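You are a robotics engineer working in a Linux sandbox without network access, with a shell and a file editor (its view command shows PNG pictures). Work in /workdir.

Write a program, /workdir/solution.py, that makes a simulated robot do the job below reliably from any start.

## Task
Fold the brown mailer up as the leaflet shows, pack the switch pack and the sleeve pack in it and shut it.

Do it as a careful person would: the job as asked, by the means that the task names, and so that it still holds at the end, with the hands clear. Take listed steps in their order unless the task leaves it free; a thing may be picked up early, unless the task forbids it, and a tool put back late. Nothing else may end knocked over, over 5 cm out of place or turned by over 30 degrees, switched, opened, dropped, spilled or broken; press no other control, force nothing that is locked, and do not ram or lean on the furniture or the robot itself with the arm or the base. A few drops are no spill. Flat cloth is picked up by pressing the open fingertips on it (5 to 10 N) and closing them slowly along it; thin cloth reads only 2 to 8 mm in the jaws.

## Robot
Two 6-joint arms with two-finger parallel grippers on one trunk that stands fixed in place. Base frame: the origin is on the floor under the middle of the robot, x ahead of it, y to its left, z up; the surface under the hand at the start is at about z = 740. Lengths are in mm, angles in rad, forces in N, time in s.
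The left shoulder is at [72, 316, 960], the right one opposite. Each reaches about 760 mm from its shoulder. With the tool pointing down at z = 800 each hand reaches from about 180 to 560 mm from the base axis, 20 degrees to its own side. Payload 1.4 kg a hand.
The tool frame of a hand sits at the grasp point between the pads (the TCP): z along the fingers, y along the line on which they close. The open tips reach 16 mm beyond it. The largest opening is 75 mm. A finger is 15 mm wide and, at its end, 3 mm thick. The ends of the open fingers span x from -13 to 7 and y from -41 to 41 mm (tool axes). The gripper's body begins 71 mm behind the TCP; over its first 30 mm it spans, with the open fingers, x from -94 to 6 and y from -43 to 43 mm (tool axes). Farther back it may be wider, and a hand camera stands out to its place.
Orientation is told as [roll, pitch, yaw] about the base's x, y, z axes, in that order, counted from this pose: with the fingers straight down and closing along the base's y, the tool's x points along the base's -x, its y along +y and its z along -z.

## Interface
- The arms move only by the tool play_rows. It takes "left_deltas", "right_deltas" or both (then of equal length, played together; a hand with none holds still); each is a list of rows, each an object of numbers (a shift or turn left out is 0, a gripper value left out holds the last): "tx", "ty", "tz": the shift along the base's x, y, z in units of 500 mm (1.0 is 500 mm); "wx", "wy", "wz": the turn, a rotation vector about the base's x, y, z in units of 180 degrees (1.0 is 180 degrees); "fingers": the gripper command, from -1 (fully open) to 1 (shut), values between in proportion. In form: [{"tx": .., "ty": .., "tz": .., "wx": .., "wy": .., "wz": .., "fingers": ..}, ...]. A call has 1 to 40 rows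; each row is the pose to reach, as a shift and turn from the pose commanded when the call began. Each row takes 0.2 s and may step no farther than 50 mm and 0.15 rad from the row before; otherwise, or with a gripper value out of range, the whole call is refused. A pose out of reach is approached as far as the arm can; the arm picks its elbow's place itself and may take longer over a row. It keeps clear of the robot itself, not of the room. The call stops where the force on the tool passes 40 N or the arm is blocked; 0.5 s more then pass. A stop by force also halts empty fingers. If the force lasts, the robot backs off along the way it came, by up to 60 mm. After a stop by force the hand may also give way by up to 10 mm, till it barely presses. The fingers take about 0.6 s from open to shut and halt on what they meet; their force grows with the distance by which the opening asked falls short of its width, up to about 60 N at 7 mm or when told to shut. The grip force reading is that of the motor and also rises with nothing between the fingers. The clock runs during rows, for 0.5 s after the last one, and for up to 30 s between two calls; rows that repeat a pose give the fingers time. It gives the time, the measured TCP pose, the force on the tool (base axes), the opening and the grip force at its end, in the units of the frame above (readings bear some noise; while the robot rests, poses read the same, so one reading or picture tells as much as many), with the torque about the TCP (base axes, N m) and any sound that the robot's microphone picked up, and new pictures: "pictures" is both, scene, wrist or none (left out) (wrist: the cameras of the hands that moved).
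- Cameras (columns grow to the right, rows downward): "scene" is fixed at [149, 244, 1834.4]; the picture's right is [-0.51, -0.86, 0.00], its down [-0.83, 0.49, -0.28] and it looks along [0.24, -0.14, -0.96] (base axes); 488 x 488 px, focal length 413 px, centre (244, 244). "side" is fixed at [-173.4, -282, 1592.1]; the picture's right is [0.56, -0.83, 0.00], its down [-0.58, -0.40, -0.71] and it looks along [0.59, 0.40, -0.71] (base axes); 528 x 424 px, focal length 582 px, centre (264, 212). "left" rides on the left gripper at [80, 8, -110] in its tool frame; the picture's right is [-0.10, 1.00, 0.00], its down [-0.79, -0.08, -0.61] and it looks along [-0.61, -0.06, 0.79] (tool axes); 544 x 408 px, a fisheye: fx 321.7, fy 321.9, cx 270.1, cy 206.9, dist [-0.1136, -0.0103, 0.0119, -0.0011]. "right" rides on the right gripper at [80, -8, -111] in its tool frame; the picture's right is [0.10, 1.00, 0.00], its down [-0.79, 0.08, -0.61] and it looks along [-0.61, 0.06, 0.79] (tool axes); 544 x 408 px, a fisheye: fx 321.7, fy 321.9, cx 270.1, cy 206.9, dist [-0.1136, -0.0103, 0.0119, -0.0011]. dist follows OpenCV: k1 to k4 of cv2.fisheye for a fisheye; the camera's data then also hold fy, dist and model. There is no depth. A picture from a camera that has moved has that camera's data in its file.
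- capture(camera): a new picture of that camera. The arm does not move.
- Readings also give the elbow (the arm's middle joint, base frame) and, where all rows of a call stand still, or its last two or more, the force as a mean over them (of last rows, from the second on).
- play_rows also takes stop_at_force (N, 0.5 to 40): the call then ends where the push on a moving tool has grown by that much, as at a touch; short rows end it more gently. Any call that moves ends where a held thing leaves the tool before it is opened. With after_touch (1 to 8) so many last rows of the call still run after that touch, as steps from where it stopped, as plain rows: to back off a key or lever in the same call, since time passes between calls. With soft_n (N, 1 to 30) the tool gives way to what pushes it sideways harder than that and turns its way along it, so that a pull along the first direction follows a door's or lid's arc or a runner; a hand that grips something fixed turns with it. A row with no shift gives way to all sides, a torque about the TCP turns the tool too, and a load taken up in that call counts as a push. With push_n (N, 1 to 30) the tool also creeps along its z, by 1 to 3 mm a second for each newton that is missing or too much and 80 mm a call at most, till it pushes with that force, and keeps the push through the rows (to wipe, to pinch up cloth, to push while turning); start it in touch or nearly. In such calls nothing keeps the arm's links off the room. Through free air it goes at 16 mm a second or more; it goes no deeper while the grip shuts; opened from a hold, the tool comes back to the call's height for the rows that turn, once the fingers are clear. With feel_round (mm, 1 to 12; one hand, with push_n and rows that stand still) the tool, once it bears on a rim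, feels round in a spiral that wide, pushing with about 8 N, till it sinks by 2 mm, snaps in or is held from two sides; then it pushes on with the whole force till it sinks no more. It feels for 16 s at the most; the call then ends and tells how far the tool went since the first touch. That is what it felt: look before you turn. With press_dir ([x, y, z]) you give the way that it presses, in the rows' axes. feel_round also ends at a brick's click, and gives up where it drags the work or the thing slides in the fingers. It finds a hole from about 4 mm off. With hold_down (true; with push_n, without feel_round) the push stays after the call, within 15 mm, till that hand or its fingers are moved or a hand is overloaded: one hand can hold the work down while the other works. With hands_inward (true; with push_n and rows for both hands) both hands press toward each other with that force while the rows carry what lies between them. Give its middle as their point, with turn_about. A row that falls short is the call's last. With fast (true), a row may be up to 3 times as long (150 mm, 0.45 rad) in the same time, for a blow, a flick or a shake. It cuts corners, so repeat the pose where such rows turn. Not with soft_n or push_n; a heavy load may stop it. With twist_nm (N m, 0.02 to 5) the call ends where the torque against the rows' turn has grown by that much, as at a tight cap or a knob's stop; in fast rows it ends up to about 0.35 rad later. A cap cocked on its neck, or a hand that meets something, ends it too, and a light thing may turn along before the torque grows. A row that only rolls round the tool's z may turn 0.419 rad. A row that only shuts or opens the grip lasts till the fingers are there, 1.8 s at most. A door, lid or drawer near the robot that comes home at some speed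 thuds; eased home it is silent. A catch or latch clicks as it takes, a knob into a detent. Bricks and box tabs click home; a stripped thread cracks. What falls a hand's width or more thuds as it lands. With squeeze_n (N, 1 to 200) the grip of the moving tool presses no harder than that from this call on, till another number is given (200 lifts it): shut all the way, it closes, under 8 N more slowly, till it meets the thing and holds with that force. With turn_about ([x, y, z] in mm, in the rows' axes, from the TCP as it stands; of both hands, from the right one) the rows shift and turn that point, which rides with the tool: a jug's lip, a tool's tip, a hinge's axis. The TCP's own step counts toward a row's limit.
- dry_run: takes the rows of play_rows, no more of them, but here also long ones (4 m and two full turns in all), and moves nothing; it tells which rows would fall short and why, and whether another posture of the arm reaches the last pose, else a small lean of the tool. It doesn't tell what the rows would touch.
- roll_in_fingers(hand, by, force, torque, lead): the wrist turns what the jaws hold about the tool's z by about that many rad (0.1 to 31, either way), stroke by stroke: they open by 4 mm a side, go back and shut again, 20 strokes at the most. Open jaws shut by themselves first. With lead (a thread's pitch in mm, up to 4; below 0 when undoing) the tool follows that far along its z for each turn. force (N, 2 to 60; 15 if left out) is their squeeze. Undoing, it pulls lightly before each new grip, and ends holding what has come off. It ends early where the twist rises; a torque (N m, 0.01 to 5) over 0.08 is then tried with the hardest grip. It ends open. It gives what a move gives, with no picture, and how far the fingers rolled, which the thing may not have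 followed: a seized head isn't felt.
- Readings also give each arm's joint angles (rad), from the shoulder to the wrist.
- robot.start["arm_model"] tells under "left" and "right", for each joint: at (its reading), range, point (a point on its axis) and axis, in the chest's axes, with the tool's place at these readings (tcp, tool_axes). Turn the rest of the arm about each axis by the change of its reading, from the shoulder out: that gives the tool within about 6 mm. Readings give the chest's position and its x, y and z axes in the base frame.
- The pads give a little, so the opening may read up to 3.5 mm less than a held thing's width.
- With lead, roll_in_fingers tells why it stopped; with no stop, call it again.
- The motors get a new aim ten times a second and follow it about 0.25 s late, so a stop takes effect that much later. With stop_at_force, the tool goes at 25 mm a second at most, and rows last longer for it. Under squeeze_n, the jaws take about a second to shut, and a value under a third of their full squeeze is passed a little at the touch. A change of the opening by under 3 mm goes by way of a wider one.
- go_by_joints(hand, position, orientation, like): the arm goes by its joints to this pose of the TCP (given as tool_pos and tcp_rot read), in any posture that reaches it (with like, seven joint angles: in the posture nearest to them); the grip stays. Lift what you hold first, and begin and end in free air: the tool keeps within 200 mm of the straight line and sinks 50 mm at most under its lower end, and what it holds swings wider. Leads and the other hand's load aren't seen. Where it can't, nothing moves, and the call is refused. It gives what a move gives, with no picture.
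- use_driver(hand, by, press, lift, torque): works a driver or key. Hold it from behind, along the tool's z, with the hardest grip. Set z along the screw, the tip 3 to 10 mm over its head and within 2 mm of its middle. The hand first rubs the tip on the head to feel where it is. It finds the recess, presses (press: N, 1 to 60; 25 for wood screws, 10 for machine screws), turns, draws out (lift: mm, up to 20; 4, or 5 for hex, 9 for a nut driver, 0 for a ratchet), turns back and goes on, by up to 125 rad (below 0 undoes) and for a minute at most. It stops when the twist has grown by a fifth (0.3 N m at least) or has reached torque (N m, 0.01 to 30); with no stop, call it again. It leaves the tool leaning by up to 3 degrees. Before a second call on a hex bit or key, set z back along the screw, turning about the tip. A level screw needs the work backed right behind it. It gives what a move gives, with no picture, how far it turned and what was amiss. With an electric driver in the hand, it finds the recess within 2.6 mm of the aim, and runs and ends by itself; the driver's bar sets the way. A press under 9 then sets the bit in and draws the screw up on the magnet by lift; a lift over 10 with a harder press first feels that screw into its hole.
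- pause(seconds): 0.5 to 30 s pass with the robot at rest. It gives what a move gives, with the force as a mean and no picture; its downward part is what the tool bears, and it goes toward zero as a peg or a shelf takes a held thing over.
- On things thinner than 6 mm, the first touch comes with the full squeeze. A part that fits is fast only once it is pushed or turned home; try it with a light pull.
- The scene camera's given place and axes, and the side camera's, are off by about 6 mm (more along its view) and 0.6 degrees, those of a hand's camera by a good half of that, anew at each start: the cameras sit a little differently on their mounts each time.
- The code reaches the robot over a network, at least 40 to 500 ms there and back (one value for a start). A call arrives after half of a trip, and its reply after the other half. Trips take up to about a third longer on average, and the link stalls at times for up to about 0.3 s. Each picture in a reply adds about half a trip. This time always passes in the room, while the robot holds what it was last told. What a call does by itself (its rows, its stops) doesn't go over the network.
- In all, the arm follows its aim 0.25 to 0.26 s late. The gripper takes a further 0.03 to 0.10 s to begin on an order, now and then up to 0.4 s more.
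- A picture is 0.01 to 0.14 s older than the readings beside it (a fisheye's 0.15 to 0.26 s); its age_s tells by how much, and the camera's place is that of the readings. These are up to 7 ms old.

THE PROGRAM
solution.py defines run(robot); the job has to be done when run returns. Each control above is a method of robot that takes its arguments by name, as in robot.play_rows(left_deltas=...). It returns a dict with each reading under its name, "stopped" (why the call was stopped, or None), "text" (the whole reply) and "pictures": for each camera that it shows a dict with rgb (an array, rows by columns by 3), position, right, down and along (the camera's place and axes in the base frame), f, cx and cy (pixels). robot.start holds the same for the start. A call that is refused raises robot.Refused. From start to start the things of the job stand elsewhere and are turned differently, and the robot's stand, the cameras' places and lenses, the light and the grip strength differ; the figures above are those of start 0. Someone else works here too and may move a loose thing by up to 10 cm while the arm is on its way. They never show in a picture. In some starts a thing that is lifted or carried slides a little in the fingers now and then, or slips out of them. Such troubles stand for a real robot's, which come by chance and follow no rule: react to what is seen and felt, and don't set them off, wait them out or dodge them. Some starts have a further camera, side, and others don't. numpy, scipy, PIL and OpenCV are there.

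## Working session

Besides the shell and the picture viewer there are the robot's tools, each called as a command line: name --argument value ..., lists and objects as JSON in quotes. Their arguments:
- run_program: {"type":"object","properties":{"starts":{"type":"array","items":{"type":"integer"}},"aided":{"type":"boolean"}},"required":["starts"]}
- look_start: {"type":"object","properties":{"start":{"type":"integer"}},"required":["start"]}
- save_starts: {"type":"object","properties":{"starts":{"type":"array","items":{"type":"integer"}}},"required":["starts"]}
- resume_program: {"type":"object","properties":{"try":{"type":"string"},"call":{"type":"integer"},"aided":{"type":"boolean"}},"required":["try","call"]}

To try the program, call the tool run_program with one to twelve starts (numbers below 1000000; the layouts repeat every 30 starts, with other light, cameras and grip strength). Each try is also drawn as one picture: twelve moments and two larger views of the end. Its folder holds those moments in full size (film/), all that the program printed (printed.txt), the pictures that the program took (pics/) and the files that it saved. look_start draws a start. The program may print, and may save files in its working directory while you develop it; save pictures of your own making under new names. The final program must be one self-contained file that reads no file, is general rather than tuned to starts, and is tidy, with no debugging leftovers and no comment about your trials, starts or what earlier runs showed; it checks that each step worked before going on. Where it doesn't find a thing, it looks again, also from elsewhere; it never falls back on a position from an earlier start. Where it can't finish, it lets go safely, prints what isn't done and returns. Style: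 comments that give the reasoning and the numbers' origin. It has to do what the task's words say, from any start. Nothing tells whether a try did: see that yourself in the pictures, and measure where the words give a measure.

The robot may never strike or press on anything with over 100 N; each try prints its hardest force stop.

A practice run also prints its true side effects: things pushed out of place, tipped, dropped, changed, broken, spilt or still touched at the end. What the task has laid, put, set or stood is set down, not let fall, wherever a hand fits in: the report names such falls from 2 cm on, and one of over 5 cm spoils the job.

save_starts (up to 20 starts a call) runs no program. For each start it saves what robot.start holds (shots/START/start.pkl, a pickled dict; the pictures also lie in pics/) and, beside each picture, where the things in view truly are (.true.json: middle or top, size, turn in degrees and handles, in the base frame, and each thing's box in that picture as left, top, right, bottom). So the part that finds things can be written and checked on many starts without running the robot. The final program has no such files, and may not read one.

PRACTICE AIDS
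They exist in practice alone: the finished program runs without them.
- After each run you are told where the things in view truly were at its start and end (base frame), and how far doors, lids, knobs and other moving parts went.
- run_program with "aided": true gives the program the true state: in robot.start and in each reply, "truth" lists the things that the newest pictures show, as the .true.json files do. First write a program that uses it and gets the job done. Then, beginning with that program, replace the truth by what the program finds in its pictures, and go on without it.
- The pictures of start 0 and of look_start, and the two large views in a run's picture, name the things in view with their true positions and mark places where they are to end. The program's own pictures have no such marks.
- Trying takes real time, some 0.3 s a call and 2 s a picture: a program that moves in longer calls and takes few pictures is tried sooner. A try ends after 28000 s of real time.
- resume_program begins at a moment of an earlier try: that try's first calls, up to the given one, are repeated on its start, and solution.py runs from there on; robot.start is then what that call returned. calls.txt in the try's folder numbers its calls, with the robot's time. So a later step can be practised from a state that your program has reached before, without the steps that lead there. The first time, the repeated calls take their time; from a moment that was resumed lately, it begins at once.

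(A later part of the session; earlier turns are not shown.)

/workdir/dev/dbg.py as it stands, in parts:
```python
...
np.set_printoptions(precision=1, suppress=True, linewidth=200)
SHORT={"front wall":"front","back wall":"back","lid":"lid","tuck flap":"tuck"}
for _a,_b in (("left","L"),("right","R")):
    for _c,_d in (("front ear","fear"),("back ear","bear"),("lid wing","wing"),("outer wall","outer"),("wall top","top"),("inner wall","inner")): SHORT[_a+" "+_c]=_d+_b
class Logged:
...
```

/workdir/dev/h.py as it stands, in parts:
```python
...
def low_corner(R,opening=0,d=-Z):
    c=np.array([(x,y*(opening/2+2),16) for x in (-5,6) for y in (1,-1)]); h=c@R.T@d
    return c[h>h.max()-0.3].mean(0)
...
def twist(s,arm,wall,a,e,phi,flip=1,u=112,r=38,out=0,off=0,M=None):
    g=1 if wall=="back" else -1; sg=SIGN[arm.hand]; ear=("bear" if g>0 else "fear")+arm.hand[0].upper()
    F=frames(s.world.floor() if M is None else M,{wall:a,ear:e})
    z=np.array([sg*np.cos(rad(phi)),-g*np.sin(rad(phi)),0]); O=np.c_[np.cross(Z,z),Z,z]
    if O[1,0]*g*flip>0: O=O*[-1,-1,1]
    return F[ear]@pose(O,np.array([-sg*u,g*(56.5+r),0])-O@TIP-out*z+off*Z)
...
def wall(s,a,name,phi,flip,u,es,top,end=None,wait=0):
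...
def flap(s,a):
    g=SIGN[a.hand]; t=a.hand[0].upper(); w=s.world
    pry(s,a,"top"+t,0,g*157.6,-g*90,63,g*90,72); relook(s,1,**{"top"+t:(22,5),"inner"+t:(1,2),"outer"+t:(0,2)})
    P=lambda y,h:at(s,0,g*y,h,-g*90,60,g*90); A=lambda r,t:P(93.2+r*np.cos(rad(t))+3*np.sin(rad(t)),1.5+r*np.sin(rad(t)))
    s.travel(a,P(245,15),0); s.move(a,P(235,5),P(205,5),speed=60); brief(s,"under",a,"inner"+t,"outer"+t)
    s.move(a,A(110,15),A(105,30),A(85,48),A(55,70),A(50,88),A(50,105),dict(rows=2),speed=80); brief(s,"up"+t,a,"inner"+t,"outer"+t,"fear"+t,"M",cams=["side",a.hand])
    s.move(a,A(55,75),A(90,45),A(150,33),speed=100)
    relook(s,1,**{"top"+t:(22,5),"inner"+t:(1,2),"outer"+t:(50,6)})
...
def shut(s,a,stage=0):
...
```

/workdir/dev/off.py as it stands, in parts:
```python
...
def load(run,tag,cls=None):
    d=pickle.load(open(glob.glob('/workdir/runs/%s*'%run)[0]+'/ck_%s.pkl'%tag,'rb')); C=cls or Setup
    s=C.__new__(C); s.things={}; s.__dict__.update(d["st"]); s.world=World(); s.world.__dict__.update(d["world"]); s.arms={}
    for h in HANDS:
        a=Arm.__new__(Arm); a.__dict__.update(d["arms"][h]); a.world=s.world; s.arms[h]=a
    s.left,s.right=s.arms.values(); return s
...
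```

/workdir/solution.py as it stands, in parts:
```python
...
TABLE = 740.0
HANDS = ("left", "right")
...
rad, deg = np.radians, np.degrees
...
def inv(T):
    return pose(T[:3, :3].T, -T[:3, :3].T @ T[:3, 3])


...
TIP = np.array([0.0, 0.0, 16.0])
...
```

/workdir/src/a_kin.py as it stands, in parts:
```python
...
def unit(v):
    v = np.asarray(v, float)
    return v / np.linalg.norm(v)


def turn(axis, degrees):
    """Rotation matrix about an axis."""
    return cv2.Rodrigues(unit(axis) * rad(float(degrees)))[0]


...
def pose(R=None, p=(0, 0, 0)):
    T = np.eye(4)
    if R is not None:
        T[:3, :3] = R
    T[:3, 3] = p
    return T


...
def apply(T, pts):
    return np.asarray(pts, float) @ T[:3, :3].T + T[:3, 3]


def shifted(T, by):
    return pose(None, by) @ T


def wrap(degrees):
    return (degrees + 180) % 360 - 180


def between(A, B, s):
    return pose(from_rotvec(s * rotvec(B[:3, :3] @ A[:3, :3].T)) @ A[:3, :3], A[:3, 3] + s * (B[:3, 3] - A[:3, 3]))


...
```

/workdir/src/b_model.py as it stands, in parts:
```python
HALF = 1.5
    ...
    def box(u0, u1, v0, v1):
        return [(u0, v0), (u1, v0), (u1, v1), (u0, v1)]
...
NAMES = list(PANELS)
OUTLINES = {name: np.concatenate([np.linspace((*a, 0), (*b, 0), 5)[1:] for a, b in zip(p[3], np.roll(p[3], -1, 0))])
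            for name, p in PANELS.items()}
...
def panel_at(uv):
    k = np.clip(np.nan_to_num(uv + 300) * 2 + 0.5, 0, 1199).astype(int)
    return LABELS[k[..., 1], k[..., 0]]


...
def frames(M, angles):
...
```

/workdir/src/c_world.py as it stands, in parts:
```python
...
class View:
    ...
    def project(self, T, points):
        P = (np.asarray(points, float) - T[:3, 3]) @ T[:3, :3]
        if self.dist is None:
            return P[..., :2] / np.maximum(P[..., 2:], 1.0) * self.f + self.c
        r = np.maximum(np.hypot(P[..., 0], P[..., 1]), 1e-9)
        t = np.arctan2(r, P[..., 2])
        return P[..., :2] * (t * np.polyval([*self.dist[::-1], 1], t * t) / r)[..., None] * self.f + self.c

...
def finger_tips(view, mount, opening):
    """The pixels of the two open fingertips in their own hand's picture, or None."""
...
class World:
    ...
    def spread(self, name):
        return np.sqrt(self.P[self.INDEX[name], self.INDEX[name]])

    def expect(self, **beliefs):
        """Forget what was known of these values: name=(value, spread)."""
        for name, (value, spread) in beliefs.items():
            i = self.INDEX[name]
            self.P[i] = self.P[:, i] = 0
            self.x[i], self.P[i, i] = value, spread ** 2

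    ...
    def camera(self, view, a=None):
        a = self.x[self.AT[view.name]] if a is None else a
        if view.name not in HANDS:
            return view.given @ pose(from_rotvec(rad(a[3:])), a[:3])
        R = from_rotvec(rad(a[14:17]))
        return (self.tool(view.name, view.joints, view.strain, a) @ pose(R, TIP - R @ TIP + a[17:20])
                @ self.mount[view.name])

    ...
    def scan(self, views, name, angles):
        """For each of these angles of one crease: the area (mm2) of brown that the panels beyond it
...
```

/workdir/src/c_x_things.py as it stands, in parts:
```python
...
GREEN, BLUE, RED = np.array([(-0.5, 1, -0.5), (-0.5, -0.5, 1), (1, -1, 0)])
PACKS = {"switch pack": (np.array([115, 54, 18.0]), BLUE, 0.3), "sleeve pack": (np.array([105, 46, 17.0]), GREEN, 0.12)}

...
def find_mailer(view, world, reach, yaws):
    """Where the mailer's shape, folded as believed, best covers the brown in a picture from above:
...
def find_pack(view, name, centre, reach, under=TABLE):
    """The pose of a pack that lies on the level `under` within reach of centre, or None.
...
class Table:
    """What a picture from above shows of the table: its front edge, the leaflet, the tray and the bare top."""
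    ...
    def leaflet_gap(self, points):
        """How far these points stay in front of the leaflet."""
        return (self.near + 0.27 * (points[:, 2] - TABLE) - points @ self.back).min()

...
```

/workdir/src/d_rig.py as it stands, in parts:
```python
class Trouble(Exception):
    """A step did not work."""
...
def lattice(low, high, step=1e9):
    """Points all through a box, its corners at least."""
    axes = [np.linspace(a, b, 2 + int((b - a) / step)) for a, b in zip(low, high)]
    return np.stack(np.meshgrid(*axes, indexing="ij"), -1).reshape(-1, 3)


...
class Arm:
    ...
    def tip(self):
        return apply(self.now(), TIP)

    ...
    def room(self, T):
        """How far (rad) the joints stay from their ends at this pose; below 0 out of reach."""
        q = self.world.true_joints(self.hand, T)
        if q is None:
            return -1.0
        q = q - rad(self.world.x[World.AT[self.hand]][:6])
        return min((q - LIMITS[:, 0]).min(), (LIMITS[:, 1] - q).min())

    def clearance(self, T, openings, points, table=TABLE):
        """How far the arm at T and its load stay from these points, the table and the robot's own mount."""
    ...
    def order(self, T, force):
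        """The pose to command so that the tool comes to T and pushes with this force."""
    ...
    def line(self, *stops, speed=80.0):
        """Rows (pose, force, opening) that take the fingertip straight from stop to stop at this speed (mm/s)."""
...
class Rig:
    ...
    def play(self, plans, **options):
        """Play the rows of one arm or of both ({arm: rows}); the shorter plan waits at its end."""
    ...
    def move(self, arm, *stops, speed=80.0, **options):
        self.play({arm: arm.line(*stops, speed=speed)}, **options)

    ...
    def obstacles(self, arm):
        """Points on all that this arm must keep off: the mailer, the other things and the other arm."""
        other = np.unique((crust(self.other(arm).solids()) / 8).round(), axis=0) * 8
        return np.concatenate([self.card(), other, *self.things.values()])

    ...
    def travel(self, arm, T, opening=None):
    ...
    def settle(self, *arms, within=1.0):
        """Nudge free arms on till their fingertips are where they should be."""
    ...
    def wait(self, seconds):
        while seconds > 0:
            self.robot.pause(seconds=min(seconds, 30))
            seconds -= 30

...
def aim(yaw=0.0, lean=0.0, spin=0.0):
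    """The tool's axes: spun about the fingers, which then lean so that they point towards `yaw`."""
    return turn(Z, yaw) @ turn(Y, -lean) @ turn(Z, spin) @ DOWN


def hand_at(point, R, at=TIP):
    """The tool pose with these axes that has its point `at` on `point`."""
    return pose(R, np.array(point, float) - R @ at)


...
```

```bash
cd /workdir; cat > src/e_bench.py <<'E'


def bench_at(x, y, heading):
    return pose(turn(Z, heading), (x, y, TABLE))


def poses_of(arm, stops):
    return [(arm, s["to"] if isinstance(s, dict) else s) for s in stops if not isinstance(s, dict) or "to" in s]


class Bench(Rig):
    """Seeing, holding and shifting the mailer. Most poses are given in the bench frame, which goes with the
    mailer: its origin is on the table under the middle of the floor, x points to the lid and y to the left.
    A place of the mailer is that frame's x, y and heading."""
    table = None
    latched = ""    # the sides, L and R, whose tabs are home

    def bench(self):
        return bench_at(*self.place())

    def place(self):
        return np.array([self.world["x"], self.world["y"], wrap(self.world["yaw"] + 90)])

    def put(self, point, R, at=TIP):
        return self.bench() @ hand_at(point, R, at)

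    def along(self, *vector):
        return self.bench()[:3, :3] @ np.array(vector, float)

    # Seeing

    def track(self):
        """Look from above whether the mailer has been shifted, and follow it if so."""
        w, view = self.world, self.view("scene")
        score, x, y, yaw = find_mailer(view, w, 140, w["yaw"] + np.arange(-48, 49, 3))
        shifted_ = score > find_mailer(view, w, 4, [w["yaw"]])[0] + 0.05
        if shifted_:
            w.expect(x=(x, 6), y=(y, 6), yaw=(yaw, 3))
        if w.spread("yaw") > 2.5:
            w.fit([view], rounds=10)
        return shifted_

    def see(self, moved=1.0, doubt=(), cameras=HANDS, **beliefs):
        """Bring the mailer's place and creases up to date. It may have moved by so many mm; the beliefs say
        what the last move should have left, and the creases in doubt may be at any angle."""
        w = self.world
        held_fast = [part + tag for tag in self.latched for part in ("fear", "bear", "outer", "top", "inner")]
        w.loosen(moved, **{name: 2.5 for name, F in w.panels().items() if name != "floor" and name not in held_fast
                           and w.spread(name) < 5 and apply(F, OUTLINES[name])[:, 2].max() > TABLE + 10})
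        w.expect(**beliefs)
        if moved > 5 or w.spread("yaw") > 3.5:
            self.track()
        views, before = [self.view(name) for name in cameras], (w.x.copy(), w.P.copy())
        share = w.fit(views, rounds=10)
        for name in doubt:
            angles = np.r_[w[name], np.arange(-24, 125, 4.0)]
            scores = w.scan(views, name, angles)
            # Each degree from the belief has to be paid for with 3 mm2; an ear that stands out gives 600 and more.
            scores[1:] -= 60 + 3 * abs(angles[1:] - angles[0])
            if scores.argmax():
                w.x, w.P = before
                w.expect(**{name: (angles[scores.argmax()], 8)})
                before = w.x.copy(), w.P.copy()
                share = w.fit(views, rounds=10)
        if share < 0.35:
            w.x, w.P = before
            raise Trouble("the mailer does not look as it should")
        return share

    def watch(self, *arms, opening=75):
        """Free hands go to where their cameras look into the mailer from their side."""
        for arm in arms:
            self.release(arm)
            x, y, heading = self.place()
            self.travel(arm, bench_at(x, y, np.clip(heading, -12, 12))
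                        @ hand_at((-25, arm.sign * 180, 170), aim(-arm.sign * 75, 26)), opening)

    def rest(self, *arms):
        for arm in arms:
            self.release(arm)
            self.travel(arm, hand_at((290, arm.sign * 410, 920), aim(arm.sign * 15, 15)), 75)

    # Taking hold and letting go

    def approach(self, arm, task, target, opening, back=(0, 0, -50)):
        """Bring the hand to `back` (tool axes) short of target(). Unless the other hand holds the mailer,
        someone may shift it meanwhile, and then the hand follows it."""
        self.release(arm)
        for _ in range(3):
            self.travel(arm, target() @ pose(None, back), opening)
            if self.other(arm).task or not self.track():
                break
            self.see(3)
        arm.task, arm.way_out = task, (opening, back)

    def release(self, *arms):
        """Take the force off, open the jaws and draw back the way the hand came."""
        for arm in arms:
            if arm.task:
                (opening, back), arm.task = arm.way_out, None
                ways = [arm.goal @ pose(None, back), shifted(arm.goal, 40 * Z), arm.goal]
                self.move(arm, {}, dict(open=opening, rows=1 + 2 * (abs(opening - arm.opening) > 3)),
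                          max(ways, key=lambda T: min(arm.room(T), -0.03)), speed=70, squeeze_n=200)

    def pinch(self, arm, least=0.6):
        """Shut the jaws on card. One thickness reads 1 to 3 mm, since the pads give."""
        self.move(arm, dict(open=0, rows=5))
        if not least < arm.opening < least + 6:
            raise Trouble(f"the {arm.hand} hand's jaws read {arm.opening} mm on the {arm.task}")

    def press_pose(self, point, R, opening):
        return self.put(point, R, low_corner(R, opening))

    def flap_pose(self, arm):
        return max((self.press_pose((0, arm.sign * 163, 3), aim(-arm.sign * yaw, 35), 75) for yaw in (90, 70, 50, 30)),
                   key=lambda T: min(arm.room(T), 0.3))

    def hold_flap(self, arm):
        """Pin the blank by the flat side flap, with both fingertips so that it can't turn."""
        if arm.task != "side flap":
            self.approach(arm, "side flap", lambda: self.flap_pose(arm), 75, (0, 0, -32))
            self.move(arm, self.flap_pose(arm), dict(force=-18 * Z), speed=40)

    def front_pose(self, arm, angle=None):
        w = self.world
        fold = w.panels(front=w["front"] if angle is None else angle)["front"] @ inv(w.panels(front=90)["front"])
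        return fold @ self.put((-56.5, arm.sign * 38, 30), aim(-arm.sign * 90, 42))

    def hold_front(self, arm, angle):
        """Pinch the front wall from above, set it to this angle and press it down."""
        if arm.task != "front wall":
            self.approach(arm, "front wall", lambda: self.front_pose(arm), 30, (0, 0, -60))
            self.move(arm, self.front_pose(arm), speed=50)
            self.pinch(arm)
        self.move(arm, dict(to=self.front_pose(arm, angle), force=-9 * Z, rows=4))
        self.world.expect(front=(angle, 4))

    def side_pose(self, arm):
        return self.put((-18, arm.sign * 90, 30), aim(0, 37))

    def hold_side(self, arm, force=8):
        """Pinch the finished side wall (10 mm thick) from above and press it down."""
        if arm.task != "side wall":
            self.approach(arm, "side wall", lambda: self.side_pose(arm), 32, (-26, 0, -51))
            self.move(arm, self.side_pose(arm), speed=60)
            self.pinch(arm, 6)
        self.move(arm, dict(force=-force * Z))

    # Shifting the mailer

    def crowding(self, card):
        """A function of the bench frame: what these points of the mailer would lack of 12 mm from other things."""
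        card = apply(inv(self.bench()), card[::2])
        tree = cKDTree(np.concatenate([[(0, 0, 0)], *(p for name, p in self.things.items() if name != "leaflet")]))

        def lack(G):
            points = apply(G, card)
            gaps = self.table.leaflet_gap(points), tree.query(points, distance_upper_bound=12)[0].min()
            return sum(max(0, 12 - gap) for gap in gaps) + max(0, self.table.edge + 75 - G[0, 3])
        return lack

    def bring(self, wish, poses, shapes=(), by=None):
        """The wrists turn little, so each step wants the mailer in a place of its own. Find the place nearest to
        the wish where these hand poses have room, and the mailer too, also in the shapes that it will take;
        then shift it there: with one hand on a finished side wall, else by dragging."""
        B, things = self.bench(), np.concatenate([[(0, 0, 0)], *self.things.values()])
        crowding = self.crowding(np.concatenate([self.card(), *shapes]))

        def lack(place, most=np.inf):
            G = bench_at(*place)
            total = 6 * crowding(G)
            for arm, T in poses:
                if total < most:
                    T = G @ inv(B) @ T
                    total += 600 * max(0, 0.06 - arm.room(T)) + 3 * max(0, 8 - arm.clearance(T, {30}, things, 0))
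            return total
        steps = np.array(list(itertools.product(range(-100, 41, 10), range(-60, 61, 15), range(-12, 13, 3))))
        distances, least, goal = np.linalg.norm(steps * (0.4, 0.5, 2), axis=1), np.inf, None
        for k in distances.argsort():
            if distances[k] >= least:
                break
            cost = distances[k] + lack(wish + steps[k], least - distances[k])
            if cost < least:
                least, goal = cost, wish + steps[k]
        for k in range(16):
            off = goal - self.place()
            if np.hypot(*off[:2]) < 22 and abs(wrap(off[2])) < 5 and lack(self.place()) <= lack(goal) + 20 + 10 * k:
                return
            self.slide(by, goal) if by else self.drag(goal)
        raise Trouble("the mailer can't be brought to where the hands reach it")

    def slide(self, arm, goal):
        """Shift the box by its side wall, with the other hand out of the way of the lid."""
        other = self.other(arm)
        if other.task or abs(wrap(goal[2] - self.place()[2])) > 15:
            self.rest(other)
        self.hold_side(arm, 1)
        B = self.bench()
        self.move(arm, *[dict(to=between(B, bench_at(*goal), s) @ inv(B) @ arm.goal, force=-Z)
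                         for s in np.linspace(0, 1, 7)[1:]], dict(force=-8 * Z))
        self.world.expect(x=(goal[0], 6), y=(goal[1], 6), yaw=(goal[2] - 90, 3))
        self.see(cameras=("scene", arm.hand))

    def next_place(self, goal):
        """Where one stroke is to take the blank: up to 25 degrees and 45 mm on, clear of the other things."""
        now, crowding = self.place(), self.crowding(self.card())

        def middle(place):      # of the whole blank, which turns in the least room about this point
            return apply(bench_at(*place), 44 * X)[:2]
        ahead, turning, options = middle(goal) - middle(now), wrap(goal[2] - now[2]), []
        for share, dx, dy in itertools.product((1, 0.5, 0), (0, -8, -20, -40, -70), (0, -20, 20, -50, 50)):
            step = ahead / max(1, np.linalg.norm(ahead) / 45) + (dx, dy)
            step /= max(1, np.linalg.norm(step) / 45)
            part = share * np.clip(turning, -25, 25)
            place = np.r_[middle(now) + step - middle((0, 0, now[2] + part)), now[2] + part]
            options.append((np.linalg.norm(ahead - step) / 2 + 3 * abs(turning - part)
                            + 3 * sum(crowding(bench_at(*p)) for p in (place, (now + place) / 2)), tuple(place)))
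        return min(options)[1]

    def stroke(self, arm, place):
        """Where this hand presses on flat card and how far it goes to take the blank to that place.
        Card grips the table as well as it grips the finger, so it follows by only 0.6 of the stroke."""
        g, F, D, card = arm.sign, self.world.panels(), bench_at(*place) @ inv(self.bench()), self.card()
        standing = np.concatenate([[(0, 0, 0)], card[card[:, 2] > TABLE + 10], *self.things.values()])
        spots = [apply(F[NAMES[panel_at(np.array([s * u, v]))]], (s * u, v, HALF)) for s in (1, -1)
                 for u, v in ((178, 0), (125, 0), (25, 240), (90, 185), (90, -85), (40, 0))]
        for p in sorted(spots, key=lambda p: -g * (p + apply(D, p))[1]):
            way = (apply(D, p) - p) / 0.6
            start = p + Z - way * min(0.2, 20 / (np.linalg.norm(way) + 1))
            bearing = deg(np.arctan2(p[1] - 300 * g, p[0] - 60))
            if p[2] < TABLE + 7 and min(start[0], start[0] + way[0]) > self.table.edge + 20:
                for R in (aim(-g * 60, 20, g * 10), aim(bearing, 30), aim(bearing, 50), aim(-g * 80, 5, g * 10)):
                    T = hand_at(start, R)
                    if all(arm.room(P) > 0.08 and arm.clearance(P, {0}, near, 0) > 8
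                           for P, near in ((T, standing), (shifted(T, way), apply(D, standing)))):
                        return T, way
        raise Trouble(f"the {arm.hand} hand reaches no flat part of the blank")

    def drag(self, goal):
        """One stroke with a shut fingertip of each hand."""
        arms = self.left, self.right
        self.release(*arms)
        place = self.next_place(goal)
        strokes = {arm: self.stroke(arm, place) for arm in arms}
        for arm in sorted(arms, key=lambda arm: -np.linalg.norm(self.other(arm).tip() - strokes[arm][0][:3, 3])):
            self.travel(arm, shifted(strokes[arm][0], 22 * Z), 0)
        if self.track():
            return
        plans = {}
        for arm, (T, way) in strokes.items():
            force = 3.3 * way / (np.linalg.norm(way) + 1) - 5 * Z     # friction is about 0.7
            plans[arm] = arm.line(dict(to=T, speed=35), dict(force=-5 * Z), dict(force=force),
                                  dict(to=shifted(T, way), force=force, rows=10), dict(force=force, rows=2),
                                  dict(force=-3 * Z, rows=2), dict(to=shifted(T, way) @ pose(None, -60 * Z), speed=150))
            arm.task, arm.way_out = "blank", (0, (0, 0, -40))
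        self.play(plans)
        self.left.task = self.right.task = None
        self.see(x=(place[0], 12), y=(place[1], 12), yaw=(place[2] - 90, 5))

    # Steps and their failure

    def attempt(self, what, step, *args):
        """Do a step. Each step starts from what is seen and raises Trouble unless it sees or feels that it worked."""
        for tries in range(4):
            try:
                if tries:
                    self.recover()
                return step(*args)
            except (Trouble, self.robot.Refused) as trouble:
                print(f"{what}: {trouble}")
        raise Trouble(what)

    def recover(self):
        """Let go, stand back and look at everything anew."""
        arms = sorted(self.arms.values(), key=lambda arm: np.linalg.norm(arm.force))
        self.release(*arms)
        self.watch(*arms)
        self.world.loosen(**{name: 5 for name in ("front", "back", "lid") if self.world[name] > 20})
        self.see(8, doubt=self.unsure)
        self.unsure = ()

    unsure = ()     # the creases that the move under way may leave at any angle
E
cat > src/f_setup.py <<'E'


class Setup(Bench):
    """Finding the things, and measuring the arms against the flat blank."""

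    def stand_back(self, *arms):
        """The hands go out to the sides, where they hide nothing from the scene camera."""
        for arm in arms:
            self.release(arm)
            self.travel(arm, hand_at((185, arm.sign * 535, 985), aim(arm.sign * 62)), 75)

    def survey(self):
        w = self.world
        w.expect(x=(430, 15), y=(30, 15))       # only the middle of the search, which covers all that the arms reach
        self.stand_back(self.left, self.right)
        view = self.view("scene")
        score, x, y, yaw = find_mailer(view, w, 300, np.arange(-180, 180, 3.0))
        if score < 0.5:
            raise Trouble("the flat mailer is not to be seen")
        w.expect(x=(x, 15), y=(y, 15), yaw=(yaw, 4))
        if w.fit([view], rounds=10) < 0.6:
            raise Trouble("the mailer's outline is not to be made out")
        self.overview = [view]
        self.note_things()

    def note_things(self):
        """Read the table and the packs from the survey's picture, with the camera's place as it is now known."""
        view = self.overview[0]
        view.T = self.world.camera(view)
        self.table, self.packs = Table(view), {}
        self.things = {"leaflet": self.table.leaflet, "tray": self.table.tray}
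        for name in PACKS:
            self.note_pack(name, find_pack(view, name, (450, 0), 620))

    def note_pack(self, name, T):
        self.packs[name] = T
        self.things.pop(name, None)
        if T is not None:
            half = PACKS[name][0] / 2
            self.things[name] = apply(T, lattice(-half, half, 10))

    def seat_camera(self, arm, view):
        """Find how the hand's camera sits on its mount from where it sees the two open fingertips."""
        mount = self.given_mount[arm.hand]
        tips = finger_tips(view, mount, 75)
        if tips is None:
            return False
        model = [(5, s * 38.5, 15.5) for s in (1, -1)]
        fit = optimize.least_squares(lambda d: (view.project(mount @ pose(None, d), model) - tips).ravel(), np.zeros(3))
        if abs(fit.fun).max() > 2 or abs(fit.x).max() > 16:
            return False
        self.world.mount[arm.hand] = mount @ pose(None, fit.x)
        return True

    def viewpoint(self, arm, back, height, yaw, lean, spin):
        """A pose over the middle of the blank, leaning more or standing farther back where it must."""
        g, middle, points = arm.sign, apply(self.bench(), 45 * X), self.obstacles(arm)
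        away = middle - (60, 300 * g, TABLE)
        bearing = deg(np.arctan2(away[1], away[0]))
        poses = [hand_at(middle - (back + 2.5 * more) * unit(away) + height * Z, aim(bearing + g * yaw, lean + more, g * spin))
                 for more in range(0, 41, 4)]
        return max(poses, key=lambda T: min(arm.room(T) / 0.2, arm.clearance(T, {75}, points) / 25, 1))

    def calibrate(self, arm):
        """The joints read up to 4 degrees wrong, which is some 3 cm at the fingers. The blank's outline is known,
        so pictures of it from six postures give these errors, to about half a millimetre at the fingers."""
        w, seated, good = self.world, False, 0
        postures = ((-20, 90, 0, 25, 0), (0, 60, -50, 40, 30), (30, 70, 0, 10, 70), (-40, 60, 0, 45, 0),
                    (20, 60, 45, 35, -50), (60, 50, 0, 0, -75))
        for posture in postures * 2:
            self.travel(arm, self.viewpoint(arm, *posture), 0 if seated else 75)
            self.track()
            view, before = self.view(arm.hand), (w.x.copy(), w.P.copy())
            seated = seated or self.seat_camera(arm, view)
            if seated and w.fit([view], rounds=12) > 0.7:
                good += 1
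            else:
                w.x, w.P = before
            arm.goal = arm.now()
            if good == len(postures):
                return self.rest(arm)
        raise Trouble(f"the {arm.hand} hand's camera does not make out the blank")
E
cat > src/g_packs.py <<'E'


class Packer(Setup):
    """Handling the two packs."""

    def locate(self, name):
        """Find a pack on the table: from above, then with the arms out of the way, then with the hands' cameras."""
        def search(camera):
            self.note_pack(name, find_pack(self.view(camera), name, (450, 0), 620))
            return self.packs[name] is not None
        if search("scene"):
            return
        self.stand_back(self.left, self.right)
        if search("scene"):
            return
        for arm in self.arms.values():
            self.travel(arm, hand_at((330, arm.sign * 400, 960), aim(arm.sign * 15, 5)), 75)
            if search(arm.hand):
                return
        raise Trouble(f"the {name} is not to be seen")

    def grasps(self, arm, name, P, plain=False):
        """The tool poses, best first, that take a pack at P across its width with the tips 4 mm over the table.
        Only a plain one, upright at the middle, fits into the box."""
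        height = PACKS[name][0][2]
        card = self.card()
        points = np.concatenate([[(0, 0, 0)], card[card[:, 2] > TABLE + 6],
                                 *(p for other, p in self.things.items() if other != name)])
        kinds = itertools.product((8, 0, 20, 30, 40, -12, -25), (0, 9, -9), (0, -30, 30))
        for lean, tilt, along in sorted(kinds, key=lambda k: abs(k[0] - 8) + 2 * abs(k[1]) + abs(k[2]) / 2)[:2 if plain else None]:
            poses = [P @ pose(turn(Z, flip)) @ hand_at((along, 0, 4 + abs(tilt) / 2 - height / 2), turn(X, tilt) @ aim(0, lean))
                     for flip in (0, 180)]
            for T in sorted(poses, key=lambda T: -arm.room(T)):
                if min(arm.room(T), arm.room(shifted(T, 45 * Z))) > 0.07 and arm.clearance(T, {75}, points, 0) > 4:
                    yield T

    def grasp(self, arm, name, plain=False):
        return next(self.grasps(arm, name, self.packs[name], plain), None)

    def carrier(self, name):
        """The arm on the pack's side."""
        if self.packs[name] is None:
            self.locate(name)
        return self.left if self.packs[name][1, 3] > self.world["y"] else self.right

    def pick(self, arm, name, plain=False):
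        """Hover over the pack till its own camera sees it where it was thought to be, then take it and lift it."""
        size = PACKS[name][0]
        self.release(arm)
        for _ in range(4):
            believed, T = self.packs[name], self.grasp(arm, name, plain)
            if T is None:
                raise Trouble(f"the {arm.hand} hand can't take the {name} as it lies")
            self.travel(arm, shifted(T, 45 * Z), 75)
            seen = find_pack(self.view(arm.hand), name, believed[:3, 3], 30)
            if seen is None:
                self.locate(name)
                continue
            self.note_pack(name, seen)
            if np.linalg.norm(seen[:3, 3] - believed[:3, 3]) < 12 and abs(seen[:3, 0] @ believed[:3, 0]) > 0.98:
                break
        else:
            raise Trouble(f"the {name} is not where it seems to be")
        T = seen @ pose(turn(Z, 180 * (seen[:3, 0] @ believed[:3, 0] < 0))) @ inv(believed) @ T
        arm.task, arm.way_out = name, (75, T[2, :3] * 45)
        self.move(arm, shifted(T, 24 * Z), speed=60)
        self.settle(arm, within=3)
        self.move(arm, T, speed=50)
        # 15 N holds a pack many times over and doesn't crush it.
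        self.move(arm, dict(open=0, rows=6), squeeze_n=15)
        self.check_grip(arm, name)
        self.note_pack(name, None)
        arm.load = inv(T) @ seen, size / 2
        self.move(arm, shifted(T, 25 * Z))

    @staticmethod
    def check_grip(arm, name):
        if abs(arm.opening - PACKS[name][0][1]) > 6:
            raise Trouble(f"the {name} is not in the {arm.hand} hand")

    def set_down(self, arm, name, T, out):
        """Lower the pack till it bears on something, open only a little, and rise by `out`."""
        self.move(arm, shifted(T, 12 * Z))
        self.settle(arm, within=2)
        self.move(arm, T, dict(force=-2 * Z), speed=40)
        self.check_grip(arm, name)
        arm.load, arm.way_out = None, (PACKS[name][0][1] + 8, T[:3, :3].T @ out)
        self.move(arm, dict(open=arm.way_out[0], force=-Z, rows=3), squeeze_n=200)
        self.release(arm)

    def in_the_way(self, name, P):
        """By how much a pack at P is nearer than 300 mm to where the mailer is folded: the side flaps reach
        223 mm, and the fingers work beyond them."""
        middle = min(400, self.table.near / self.table.back[0] - 290), 10
        half = PACKS[name][0] / 2
        return 300 - np.linalg.norm(apply(P, lattice(-half, half, 30))[:, :2] - middle, axis=1).min()

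    def parking(self, arm, name):
        """The tool pose that lays the carried pack aside, on the bare table, where a plain grasp can take it."""
        (seat, half), table = arm.load, self.table
        tree, here = cKDTree(np.concatenate([self.card(), *self.things.values()])), arm.goal @ seat
        places = [pose(turn(Z, yaw), (x, arm.sign * y, TABLE + half[2]))
                  for x in np.arange(table.edge + 60, 560, 25) for y in range(280, 480, 15) for yaw in range(0, 360, 20)]
        for P in sorted(places, key=lambda P: 4 * max(0, self.in_the_way(name, P) + 45) - 20 * P[:3, 0] @ here[:3, 0]
                        + np.linalg.norm(P[:3, 3] - here[:3, 3]) / 4):
            points = apply(P, lattice(-half, half, 30))
            if (points[:, 0].min() > table.edge + 25 and table.ends[0] + 25 < points[:, 1].min()
                    and points[:, 1].max() < table.ends[1] - 25 and tree.query(points)[0].min() > 30
                    and min(arm.room(shifted(P, h * Z) @ inv(seat)) for h in (0, 45)) > 0.1
                    and arm.clearance(shifted(P, 9 * Z) @ inv(seat), {75}, tree.data, 0) > 4
                    and any(arm.room(T) > 0.2 for T in self.grasps(arm, name, P, True))):
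                return P @ inv(seat)
        return shifted(arm.goal, -25 * Z)

    def lay_aside(self, name):
        """Move a pack that lies in the way of the folding, or where no plain grasp can take it."""
        arm = self.carrier(name)
        if self.grasp(arm, name, True) is not None and (self.latched or self.in_the_way(name, self.packs[name]) < 0):
            return
        try:
            self.pick(arm, name)
            T, seat = self.parking(arm, name), arm.load[0]
            self.travel(arm, shifted(T, 25 * Z))
            self.set_down(arm, name, T, 45 * Z)
        finally:
            arm.load = None
        self.note_pack(name, T @ seat)
        self.rest(arm)

    def box_pose(self, arm, level, lean=8):
        return self.put((-1, 0, level + 5), aim(-arm.sign * 90, lean))

    def pack(self, name, level):
        """Lay a pack into the box, on this level. The box is first turned by 48 degrees towards the carrying arm,
        so that the wrist clears the open lid."""
        self.lay_aside(name)
        arm = self.carrier(name)
        holder, above = self.other(arm), (88 - level) * Z
        self.bring((400, 0, arm.sign * 48), [(holder, self.side_pose(holder)), (arm, self.box_pose(arm, level)),
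                                             (arm, shifted(self.box_pose(arm, level), above))], by=holder)
        self.rest(holder)
        self.watch(arm)
        self.see(3, cameras=("scene", arm.hand))
        try:
            self.pick(arm, name, True)
            lean = deg(np.arcsin(np.hypot(*arm.goal[:2, 2])))
            for _ in range(3):
                self.travel(arm, shifted(self.box_pose(arm, level, lean), above + self.along(-10, 0, 0)))
                if not self.track():
                    break
            self.check_grip(arm, name)
            self.set_down(arm, name, self.box_pose(arm, level, lean), above + self.along(-8, 0, 0))
        finally:
            arm.load = None
        self.watch(arm)
        self.see(3, cameras=("scene", arm.hand))
E
cat > src/h_fold.py <<'E'


class Folder(Packer):
    """The folds. A crease springs back to 0.6 of the most that it was bent, and gets that far only if it is held
    for some 15 s. So every right angle is made by bending to about 150 degrees and waiting."""
    CREEP = 20

    # Lifting flat card off the table

    def pry_way(self, arm, x, y, radius):
        """No finger gets under flat card. So the inner face of one open finger presses on the flap's edge, towards
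        its crease at (x, y), and lifts it by friction: under 4 N the edge slips off, at 6 N it snaps away."""
        g = arm.sign
        inward, R = -g * Y, turn(g * X, -5) @ aim(-g * 90, 0, g * 90)

        def at(angle, more=0, push=4.2, lift=0.3):
            c, s, steep = np.cos(rad(angle)), np.sin(rad(angle)), rad(max(angle - 22, 0))
            force = push * (inward * np.cos(steep) - Z * np.sin(steep)) + lift * (s * inward + c * Z)
            point = (x, g * y, 0) + (radius + more) * (s * Z - c * inward) - HALF * inward
            return dict(to=self.press_pose(point, R, 50), force=self.along(*force))
        return [at(20, 14, 0, 0), at(0, 5, 0, 0), at(0, 5, 0, -2.5), at(0, 0, 4, -2.5), dict(at(0, lift=-1.5), rows=3),
                *map(at, range(4, 77, 4)), at(68, 14, 0, 0)]

    def pry(self, arm, name, crease, least):
        """Pry till the flap stays up by at least this angle; each partial lift makes the next one easier."""
        w = self.world
        for _ in range(4):
            if w[name] >= least:
                return
            self.approach(arm, name, lambda: self.pry_way(arm, *crease)[0]["to"], 50, (0, 0, -12))
            self.see(2, cameras=(arm.hand,))
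            self.unsure = (name,)
            self.move(arm, *self.pry_way(arm, *crease))
            arm.task = None
            self.see(2, cameras=(arm.hand,), **{name: (least, 15)})
        if w[name] < least:
            raise Trouble("the flap does not come up")

    # Front and back wall

    def edge_grip(self, arm, F, u, v, slant, flip):
        """The jaws on the panel with the frame F at (u, v), coming in from the arm's side, `slant` degrees askew."""
        z = np.array([arm.sign * np.cos(rad(slant)), -np.sign(v) * np.sin(rad(slant)), 0])
        R = np.c_[np.cross(Z, z), Z, z]
        return F @ hand_at((-arm.sign * u, v, 0), R * [-1, -1, 1] if R[1, 0] * v * flip > 0 else R)

    def wall_way(self, arm, name):
        """A wall is stiffer than the blank is heavy, so it is twisted up by its ear while the hand presses down
        through it. To keep the wrist in its range the ear is bent along, and over the first 45 degrees the blank
        slides round. Gives the panels and the tool pose, each as a function of the wall's angle."""
        slant, flip, u, ear_angles, slide = {("back", "L"): (36, 1, 120, (56, 25, 0, -23), (5, 5, -20)),
                                             ("front", "R"): (40, -1, 112, (42, 35, 0, -22), (5, -15, -12)),
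                                             ("front", "L"): (36, 1, 120, (10, 8, 0, -22), (0, 0, 0))}[name, arm.tag]
        w, ear, start, first = self.world, name[0] + "ear" + arm.tag, self.place(), self.world[name]
        folds = {n: w[n] for n in NAMES[1:]}

        def panels(angle):
            x, y, heading = start + np.multiply(slide, max(0, min(angle, 45) - first) / 45)
            return frames(pose(turn(Z, heading - 90), (x, y, TABLE + HALF)),
                          {**folds, name: angle, ear: np.interp(angle, (0, 45, 90, 147), ear_angles)})
        return panels, lambda angle: self.edge_grip(arm, panels(angle)[ear], u, 94.5 if name == "back" else -94.5, slant, flip)

    def fold_wall(self, arm, name, wish, top):
        """Twist a wall to `top`. Bent to its limit and held there, it then stays anywhere from 72 to 88 degrees."""
        w, other, ear = self.world, self.other(arm), name[0] + "ear" + arm.tag
        crease, lying, full = (82 if name == "back" else -82, 90, 52.3), w[name] < 35, top > 140
        if not lying and not full:
            return
        panels, tool = self.wall_way(arm, name)
        angles = [a for a in (20, 45, 70, 100, 125) if w[name] < a < top] + [w[name], min(top, 146)]
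        self.bring(np.add(wish, (0, 0, -20 * min(w[name] / 45, 1) * (name == "back"))),
                   poses_of(arm, [tool(w[name]) @ pose(None, -50 * Z), *map(tool, angles),
                                  *self.pry_way(arm, *crease)[:lying * 30:11]]) + [(other, self.flap_pose(other))],
                   [apply(F, OUTLINES[n]) for a in angles for n, F in panels(a).items()])
        self.hold_flap(other)
        if w[name] < 15:
            self.pry(arm, ear, crease, 30)
        else:
            self.see(2)
        first, (panels, tool) = w[name], self.wall_way(arm, name)
        self.approach(arm, "ear", lambda: tool(first), 44 if lying else 32)
        self.move(arm, tool(first), speed=50)
        self.pinch(arm)
        arm.way_out, self.unsure = (30, (0, 0, -45)), (name, ear)
        if lying:
            self.watch(other)
        last = 77 if full else 60
        try:
            self.move(arm, *[dict(to=tool(a), force=-min(9, 2 + a / 12) * Z) for a in np.linspace(first, top, 14)])
            if arm.opening < 0.6:
                raise Trouble("the ear slipped out of the jaws")
            self.wait(1.5 * self.CREEP * full)
            self.move(arm, *[dict(to=tool(a), force=-(a - last + 10) / 9 * Z) for a in np.linspace(top, last, 10)])
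        finally:
            M = panels(last)["floor"]
            w.expect(x=(M[0, 3], 10), y=(M[1, 3], 10), yaw=(deg(np.arctan2(M[1, 0], M[0, 0])), 6),
                     **{name: (77 if full else 54, 5), ear: (0 if full else 15, 10)})
        self.watch(arm)
        # The gripper's body bends the wing back a little on its way.
        self.see(**{"wingL": (-12, 8)} if name == "back" else {})
        if w[name] < (66 if full else 38):
            raise Trouble(f"the {name} wall stays at {w[name]:.0f} degrees")

    # Ears and wings

    def sweep_way(self, arm, name):
        """A shut fingertip pushes an ear or a wing round its crease. Gives the ways there and back."""
        g, w = arm.sign, self.world
        # Where it pushes, how far round, and the hand's yaw, lean and spin at first and at last.
        u, v, top, early, late = {"bear": (126, 82, 150, (-85, 50, 90), (-20, 48, 35)),
                                  "fear": (126, -82, 150, (-55, 32, 60), (-75, 30, 60)),
                                  "wing": (118, 162, 158, (-75, 65, 90), (-20, 65, 50))}[name[:4]]

        def at(angle, beyond=0, off=5, push=False):
            F, turned = w.panels(**{name: angle})[name], np.clip((angle - 20) / 80, 0, 1)
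            R = self.bench()[:3, :3] @ aim(*(early + turned * np.subtract(late, early)) * (g, 1, g))
            force = 0.8 + (name[:4] == "wing") * max(angle - 110, 0) / 25
            return dict(to=hand_at(apply(F, (-g * (u + beyond), v, -off)), R), force=push * force * F[:3, 2])
        first = w[name]
        return ([at(first, 46 * (first < 40), 26), at(first, 1, 26), *[at(a, push=True) for a in np.linspace(first, top, 12)],
                 dict(at(top, push=True), rows=2)], [at(120), at(95), at(70), at(60, 8, 20)])

    def sweep(self, arm, name, wait):
        there, back = self.sweep_way(arm, name)
        self.approach(arm, name, lambda: there[0]["to"], 0, (0, 0, 0))
        arm.way_out, self.unsure = (0, (0, 0, -50)), (name,)
        self.move(arm, *there, speed=70)
        self.wait(wait)
        self.move(arm, *back, speed=100)
        arm.task = None
        self.world.expect(**{name: (86, 6)})

    def fold_ears(self, arm):
        """An ear's lower edge would dig into the side flap if its wall stood upright, so the other hand holds
        the front wall at 76 degrees; the lid's weight does that for the back wall."""
        w, other, ears = self.world, self.other(arm), ("bear" + arm.tag, "fear" + arm.tag)
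        self.bring((400, 5, 0), [p for ear in ears for p in poses_of(arm, self.sweep_way(arm, ear)[0][::3])]
                   + [(other, self.front_pose(other))])
        self.watch(arm)
        self.hold_front(other, 76)
        self.see(3, cameras=(arm.hand,))
        for ear in ears:
            if w[ear] < 60:
                self.sweep(arm, ear, 0.6 * self.CREEP)
        self.watch(arm)
        w.loosen(back=4)
        self.see(2, ears, (arm.hand,))
        if min(w[ear] for ear in ears) < 60:
            raise Trouble("an ear still stands out")

    # Side walls

    def ear_pose(self, arm, angle):
        w, ear = self.world, "bear" + arm.tag
        fold = w.panels(back=angle)[ear] @ inv(w.panels(back=90, **{ear: 90})[ear])
        return fold @ self.put((25, arm.sign * 90, 36), aim(0, 44))

    def right_back(self, arm):
        """Pull the back wall upright by its ear: the ear's corner would jam the side wall's fold below 85 degrees."""
        w = self.world
        self.approach(arm, "back ear", lambda: self.ear_pose(arm, w["back"]), 30, (0, 0, -45))
        self.move(arm, self.ear_pose(arm, w["back"]), speed=50)
        self.pinch(arm)
        self.move(arm, *[self.ear_pose(arm, a) for a in np.linspace(w["back"], 91, 4)],
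                  dict(force=self.along(-1.5, 0, -4), rows=3))
        self.watch(arm)
        self.see(2, cameras=(arm.hand,), back=(88, 4))

    def roll_stop(self, arm, y, height, opening, tilt=0, force=(0, 0)):
        """The inner finger's tip at this place across the box; the outer finger is `opening` farther out."""
        g = arm.sign
        return dict(to=self.put((-7, g * y, height), turn(X, -g * tilt) @ aim(0, 31), TIP - g * opening / 2 * Y),
                    open=opening, force=self.along(0, g * force[0], force[1]))

    def roll_way(self, arm):
        """The shut fingers slip under the pried flap and raise it. They open as they go, so that the outer finger
        keeps the outer wall upright while the inner one curls the inner wall over the ears and down."""
        at = functools.partial(self.roll_stop, arm)

        def raised(angle, tilt, opening=0, radius=100):
            c, s = np.cos(rad(angle)), np.sin(rad(angle))
            return at(93.2 + radius * c + 4 * s, HALF + radius * s, opening, tilt)
        return [at(240, 22, 0, 50), at(228, 8, 0, 50), at(202, 8, 0, 50), raised(15, 50, 0, 105), raised(30, 45),
                *[raised(45 + 50 * s, 38 * (1 - s), 75 * s) for s in np.linspace(0, 1, 11)],
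                at(66, 96, 75), at(52, 80, 75), at(49, 64, 75), at(51, 45, 69), at(56, 35, 58), at(62, 30, 48)]

    def latch(self, arm):
        """The tabs meet the floor 17 degrees short of upright and would wedge there, so the walls are pinched
        together low down. A light grip then lets the inner wall be stroked down into the slots."""
        at = functools.partial(self.roll_stop, arm)
        self.move(arm, at(64, 20, 40, force=(1, -2)), at(65, 13, 36, force=(1, -2)), dict(at(65, 13, 36, force=(1, -2)), rows=4),
                  at(74, 13, 22), at(80, 13, 15), at(89, 13, 0), dict(rows=4), speed=40)
        self.move(arm, dict(open=0, rows=5), dict(force=-12 * Z, rows=4), squeeze_n=4)
        self.move(arm, dict(open=0, force=-8 * Z, rows=4), squeeze_n=200)
        if not 6 < arm.opening < 12:
            raise Trouble(f"the side wall is {arm.opening} mm thick")

    def seat(self, arm):
        """Press on the side wall's top till its tabs click home."""
        for x, force in ((-15, 18), (-25, 22), (-5, 26)):
            if "click" in self.heard:
                return
            top = self.press_pose((x, arm.sign * 89.5, 63), aim(0, 31), 0)
            self.approach(arm, "top", lambda: top, 0, top[2, :3] * 18)
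            self.move(arm, shifted(top, 7 * Z))
            self.settle(arm)
            self.move(arm, top, dict(force=-force * Z, rows=8), dict(force=-force * Z, rows=3), speed=30)
            self.release(arm)
        if "click" not in self.heard:
            raise Trouble("the tabs do not click home")

    def fold_side(self, arm):
        w, other, t, crease = self.world, self.other(arm), arm.tag, (0, 157.6, 63)
        walled = other.tag in self.latched
        self.bring((400, 0, 0), poses_of(arm, self.pry_way(arm, *crease)[::11] + self.roll_way(arm)[1::3])
                   + [(other, self.side_pose(other) if walled else self.front_pose(other))], by=other if walled else None)
        self.watch(arm)
        self.hold_side(other, 12) if walled else self.hold_front(other, 89)
        self.see(3, cameras=(arm.hand,))
        if w["back"] < 85 and not walled and w["outer" + t] < 20:
            self.right_back(arm)
        self.pry(arm, "top" + t, crease, 11)
        self.approach(arm, "side flap's edge", lambda: self.roll_way(arm)[0]["to"], 0, (0, 0, 0))
        self.heard, self.unsure, arm.way_out = "", ("outer" + t, "top" + t, "inner" + t), (30, (-18, 0, -72))
        self.move(arm, *self.roll_way(arm), speed=60)
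        w.expect(**{"outer" + t: (90, 1), "top" + t: (81, 1), "inner" + t: (99, 1), "fear" + t: (90, 0.3), "bear" + t: (90, 0.3)})
        self.latch(arm)
        self.watch(arm)
        self.see(3, cameras=(arm.hand,))
        self.seat(arm)
        self.latched += t

    # The lid's flaps

    def tuck_pose(self, arm, angle, lid):
        return self.edge_grip(arm, self.world.panels(tuck=angle, lid=lid)["tuck"], 56, 252, 40, -1)

    def fold_tuck(self, arm):
        """Twist the tuck flap over. The lid is bent back meanwhile, which spares the wrist a quarter of the turn."""
        w, other = self.world, self.other(arm)

        def way():
            return [dict(to=self.tuck_pose(arm, a, -a / 4.4), force=self.along(min(a / 15, 4), 0, -2))
                    for a in np.linspace(w["tuck"], 115, 12)]

        def grip():
            return self.tuck_pose(arm, w["tuck"], w["lid"])
        if w["tuck"] > 45:
            return
        self.bring((395, 0, -12), poses_of(arm, [grip() @ pose(None, -45 * Z), *way()[::-2]]) + [(other, self.side_pose(other))],
                   [self.card(lid=-15)], by=other)
        self.watch(arm)
        self.hold_side(other, 12)
        self.see(3)
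        self.approach(arm, "tuck flap", grip, 34, (0, 0, -48))
        self.move(arm, grip(), speed=50)
        self.pinch(arm)
        self.unsure = ("tuck",)
        self.move(arm, *way())
        self.wait(self.CREEP)
        self.move(arm, *[self.tuck_pose(arm, *angles) for angles in ((95, -15), (80, -8), (62, -3))], speed=60)
        w.expect(tuck=(60, 7), lid=(-3, 4))
        self.watch(arm)
        self.see(2, ("tuck",))
        if w["tuck"] <= 45:
            raise Trouble(f"the tuck flap stays at {w['tuck']:.0f} degrees")

    def fold_wing(self, arm):
        """A wing has to stay at 87 degrees or so, else it lands on the side wall."""
        w, other, name = self.world, self.other(arm), "wing" + arm.tag
        self.bring((395, 0, 0), poses_of(arm, self.sweep_way(arm, name)[0][::3]) + [(other, self.side_pose(other))], by=other)
        self.watch(arm)
        self.hold_side(other)
        self.see(3)
        for _ in range(2):
            self.sweep(arm, name, self.CREEP)
            self.watch(arm)
            self.see(2, (name,))
            if w[name] > 84:
                return
        if w[name] < 78:
            raise Trouble(f"the wing stays at {w[name]:.0f} degrees")

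    # The lid

    def ridge_stop(self, arm, angle, force=0.0):
        """A shut finger laid across the ridge between the lid and the tuck flap, its tip 22 mm beyond it."""
        g, tilt = arm.sign, np.interp(angle, (0, 22), (38, 58))
        ridge = apply(inv(self.bench()) @ self.world.panels(lid=angle, back=91)["lid"], (-g * 4, 227, -2))
        point = ridge + turn(Y, -max(tilt, angle)) @ (-22 * Z) + turn(Y, -tilt) @ (4 * X)
        R = turn(Y, -tilt) @ aim(-g * 90, 18)
        return dict(to=self.put(point, R, TIP + 4 * X), force=self.along(-force / 5 * (angle < 40), 0, -force))

    def crease_lid(self, arm):
        """Bend the lid over from its ridge; the push is straight down, so the box needs no holding.
        It goes as far as the tuck flap lets it before that lands on the front wall."""
        w = self.world

        def way():
            first = w["lid"] + w["back"] - 91
            return [self.ridge_stop(arm, first)] + [self.ridge_stop(arm, a, min(5, 1 + a / 5))
                                                    for a in (5, 15, 25, 35, 45, 55, 65, 73, 80) if a > first]
        if w["lid"] > 40:
            return
        self.bring((395, 0, 0), poses_of(arm, way()) + self.closing_poses(arm), by=self.other(arm))
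        self.watch(self.other(arm), arm)
        self.see(3)
        self.approach(arm, "lid", lambda: way()[0]["to"], 0, way()[0]["to"][:3, :3].T @ self.along(12, 0, 14))
        self.unsure = ("lid",)
        self.move(arm, *way(), speed=40)
        self.wait(self.CREEP)
        self.move(arm, *[self.ridge_stop(arm, *stop) for stop in ((72, 3), (62, 1), (50, 0), (40, 0))], speed=60)
        w.expect(lid=(49, 8), back=(91, 1))
        w.loosen(tuck=6)
        self.watch(arm)
        self.see(6, ("lid",))
        if w["lid"] <= 40:
            raise Trouble(f"the lid stays at {w['lid']:.0f} degrees")

    def wedge_stop(self, arm, lid, tuck, on, opening=None, tilt=None, force=(0, 0)):
        """The open hand astride the ridge, one finger at the lid and one at the tuck flap. The finger `on` that
        panel touches it; with no opening and tilt given, both touch."""
        g, F = arm.sign, self.world.panels(lid=lid, tuck=tuck)
        points = {name: apply(inv(self.bench()) @ F[name], (-g * 8, v, -2)) for name, v in (("lid", 189), ("tuck", 263.5))}
        span = points["lid"] - points["tuck"]
        opening = min(np.linalg.norm(span), 75) if opening is None else opening
        R = turn(Y, -(deg(np.arctan2(span[2], span[0])) if tilt is None else tilt)) @ aim(-g * 90, 36)
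        side = np.sign(R[0, 1]) * (1 if on == "lid" else -1)
        return dict(to=self.put(points[on], R, TIP + (4, side * opening / 2, 0)), open=opening,
                    force=self.along(force[0], 0, force[1]))

    def closing_way(self, arm):
        """One finger bends the tuck flap under till it lies on the wings. The jaws then keep it there and take the
        lid down till the flap's edge is behind the front wall. Last, the other finger presses the lid home."""
        lid, tuck, at = self.world["lid"], self.world["tuck"], functools.partial(self.wedge_stop, arm)
        lid = max(lid, 45)
        return ([at(lid, tuck - 25, "tuck", 60, 45)]
                + [at(lid - (a - tuck) / 15, a, "tuck", 60, 45, ((a - tuck) / 35, 0)) for a in np.linspace(tuck, 118, 7)],
                [at(lid - 2, 116, "tuck", 56, force=(1.5, 0)), dict(at(lid - 1, 114, "tuck", force=(1, 0)), rows=4),
                 at(60, 114, "tuck", force=(0.5, -1)), at(69, 114, "tuck", force=(0.5, -2))],
                [at(70, 100, "lid", 52, 18, (0, -2)), at(76, 100, "lid", 56, 8, (0, -3))],
                [at(84, 100, "lid", 56, -6, (0, -7)), at(92, 100, "lid", 56, -10, (0, -12))])

    def backstop_pose(self, arm, gap=0, height=0):
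        """An open hand set on the table so that one finger stands just behind the back wall, past its middle."""
        return self.press_pose((110 + gap, -arm.sign * 45, height), aim(-arm.sign * 90, 42), 56)

    def closing_poses(self, arm):
        other = self.other(arm)
        return [(arm, part[k]["to"]) for part in self.closing_way(arm) for k in (0, -1)] + [(other, self.backstop_pose(other, 20, 20))]

    def is_shut(self):
        return self.world["lid"] + self.world["back"] > 177 and self.world["tuck"] > 80

    def shut_lid(self, arm):
        w, other = self.world, self.other(arm)
        if self.is_shut():
            return
        self.watch(arm, opening=60)
        self.approach(other, "backstop", lambda: self.backstop_pose(other, 20, 20), 56, (0, 0, 0))
        other.way_out = 56, other.goal[:3, :3].T @ self.along(15, other.sign * 40, 25)
        self.move(other, self.backstop_pose(other, 7, 7), speed=50)
        self.settle(other)
        self.move(other, self.backstop_pose(other, 0, 5), self.backstop_pose(other), dict(force=-7 * Z), speed=30)
        bend, lower, loosen, press = self.closing_way(arm)
        self.approach(arm, "lid", lambda: bend[0]["to"], 60, (0, 0, 0))
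        arm.way_out, self.unsure = (60, press[-1]["to"][2, :3] * 70), ("lid", "tuck")
        self.settle(arm, within=2)
        for stops in (bend, lower, loosen):
            self.move(arm, *stops, speed=40)
        w.expect(lid=(90, 4), tuck=(89, 3))
        self.rest(other)
        self.move(arm, *press, speed=40)
        self.wait(self.CREEP)
        self.watch(arm, other)
        self.see(5, ("lid", "tuck"))
        if not self.is_shut():
            raise Trouble(f"the lid stays at {w['lid']:.0f} degrees and its flap at {w['tuck']:.0f}")

    def steps(self):
        """The job in the leaflet's order. A wall's wished place is where the wrist has most room for its twist.
        The right wrist can lift the front wall off the table but not bend it fully, so the left one takes over."""
        L, R = self.left, self.right
        return [("find the things", self.survey),
                *[(f"measure the {arm.hand} arm", self.calibrate, arm) for arm in (L, R)],
                ("place the things", self.note_things),
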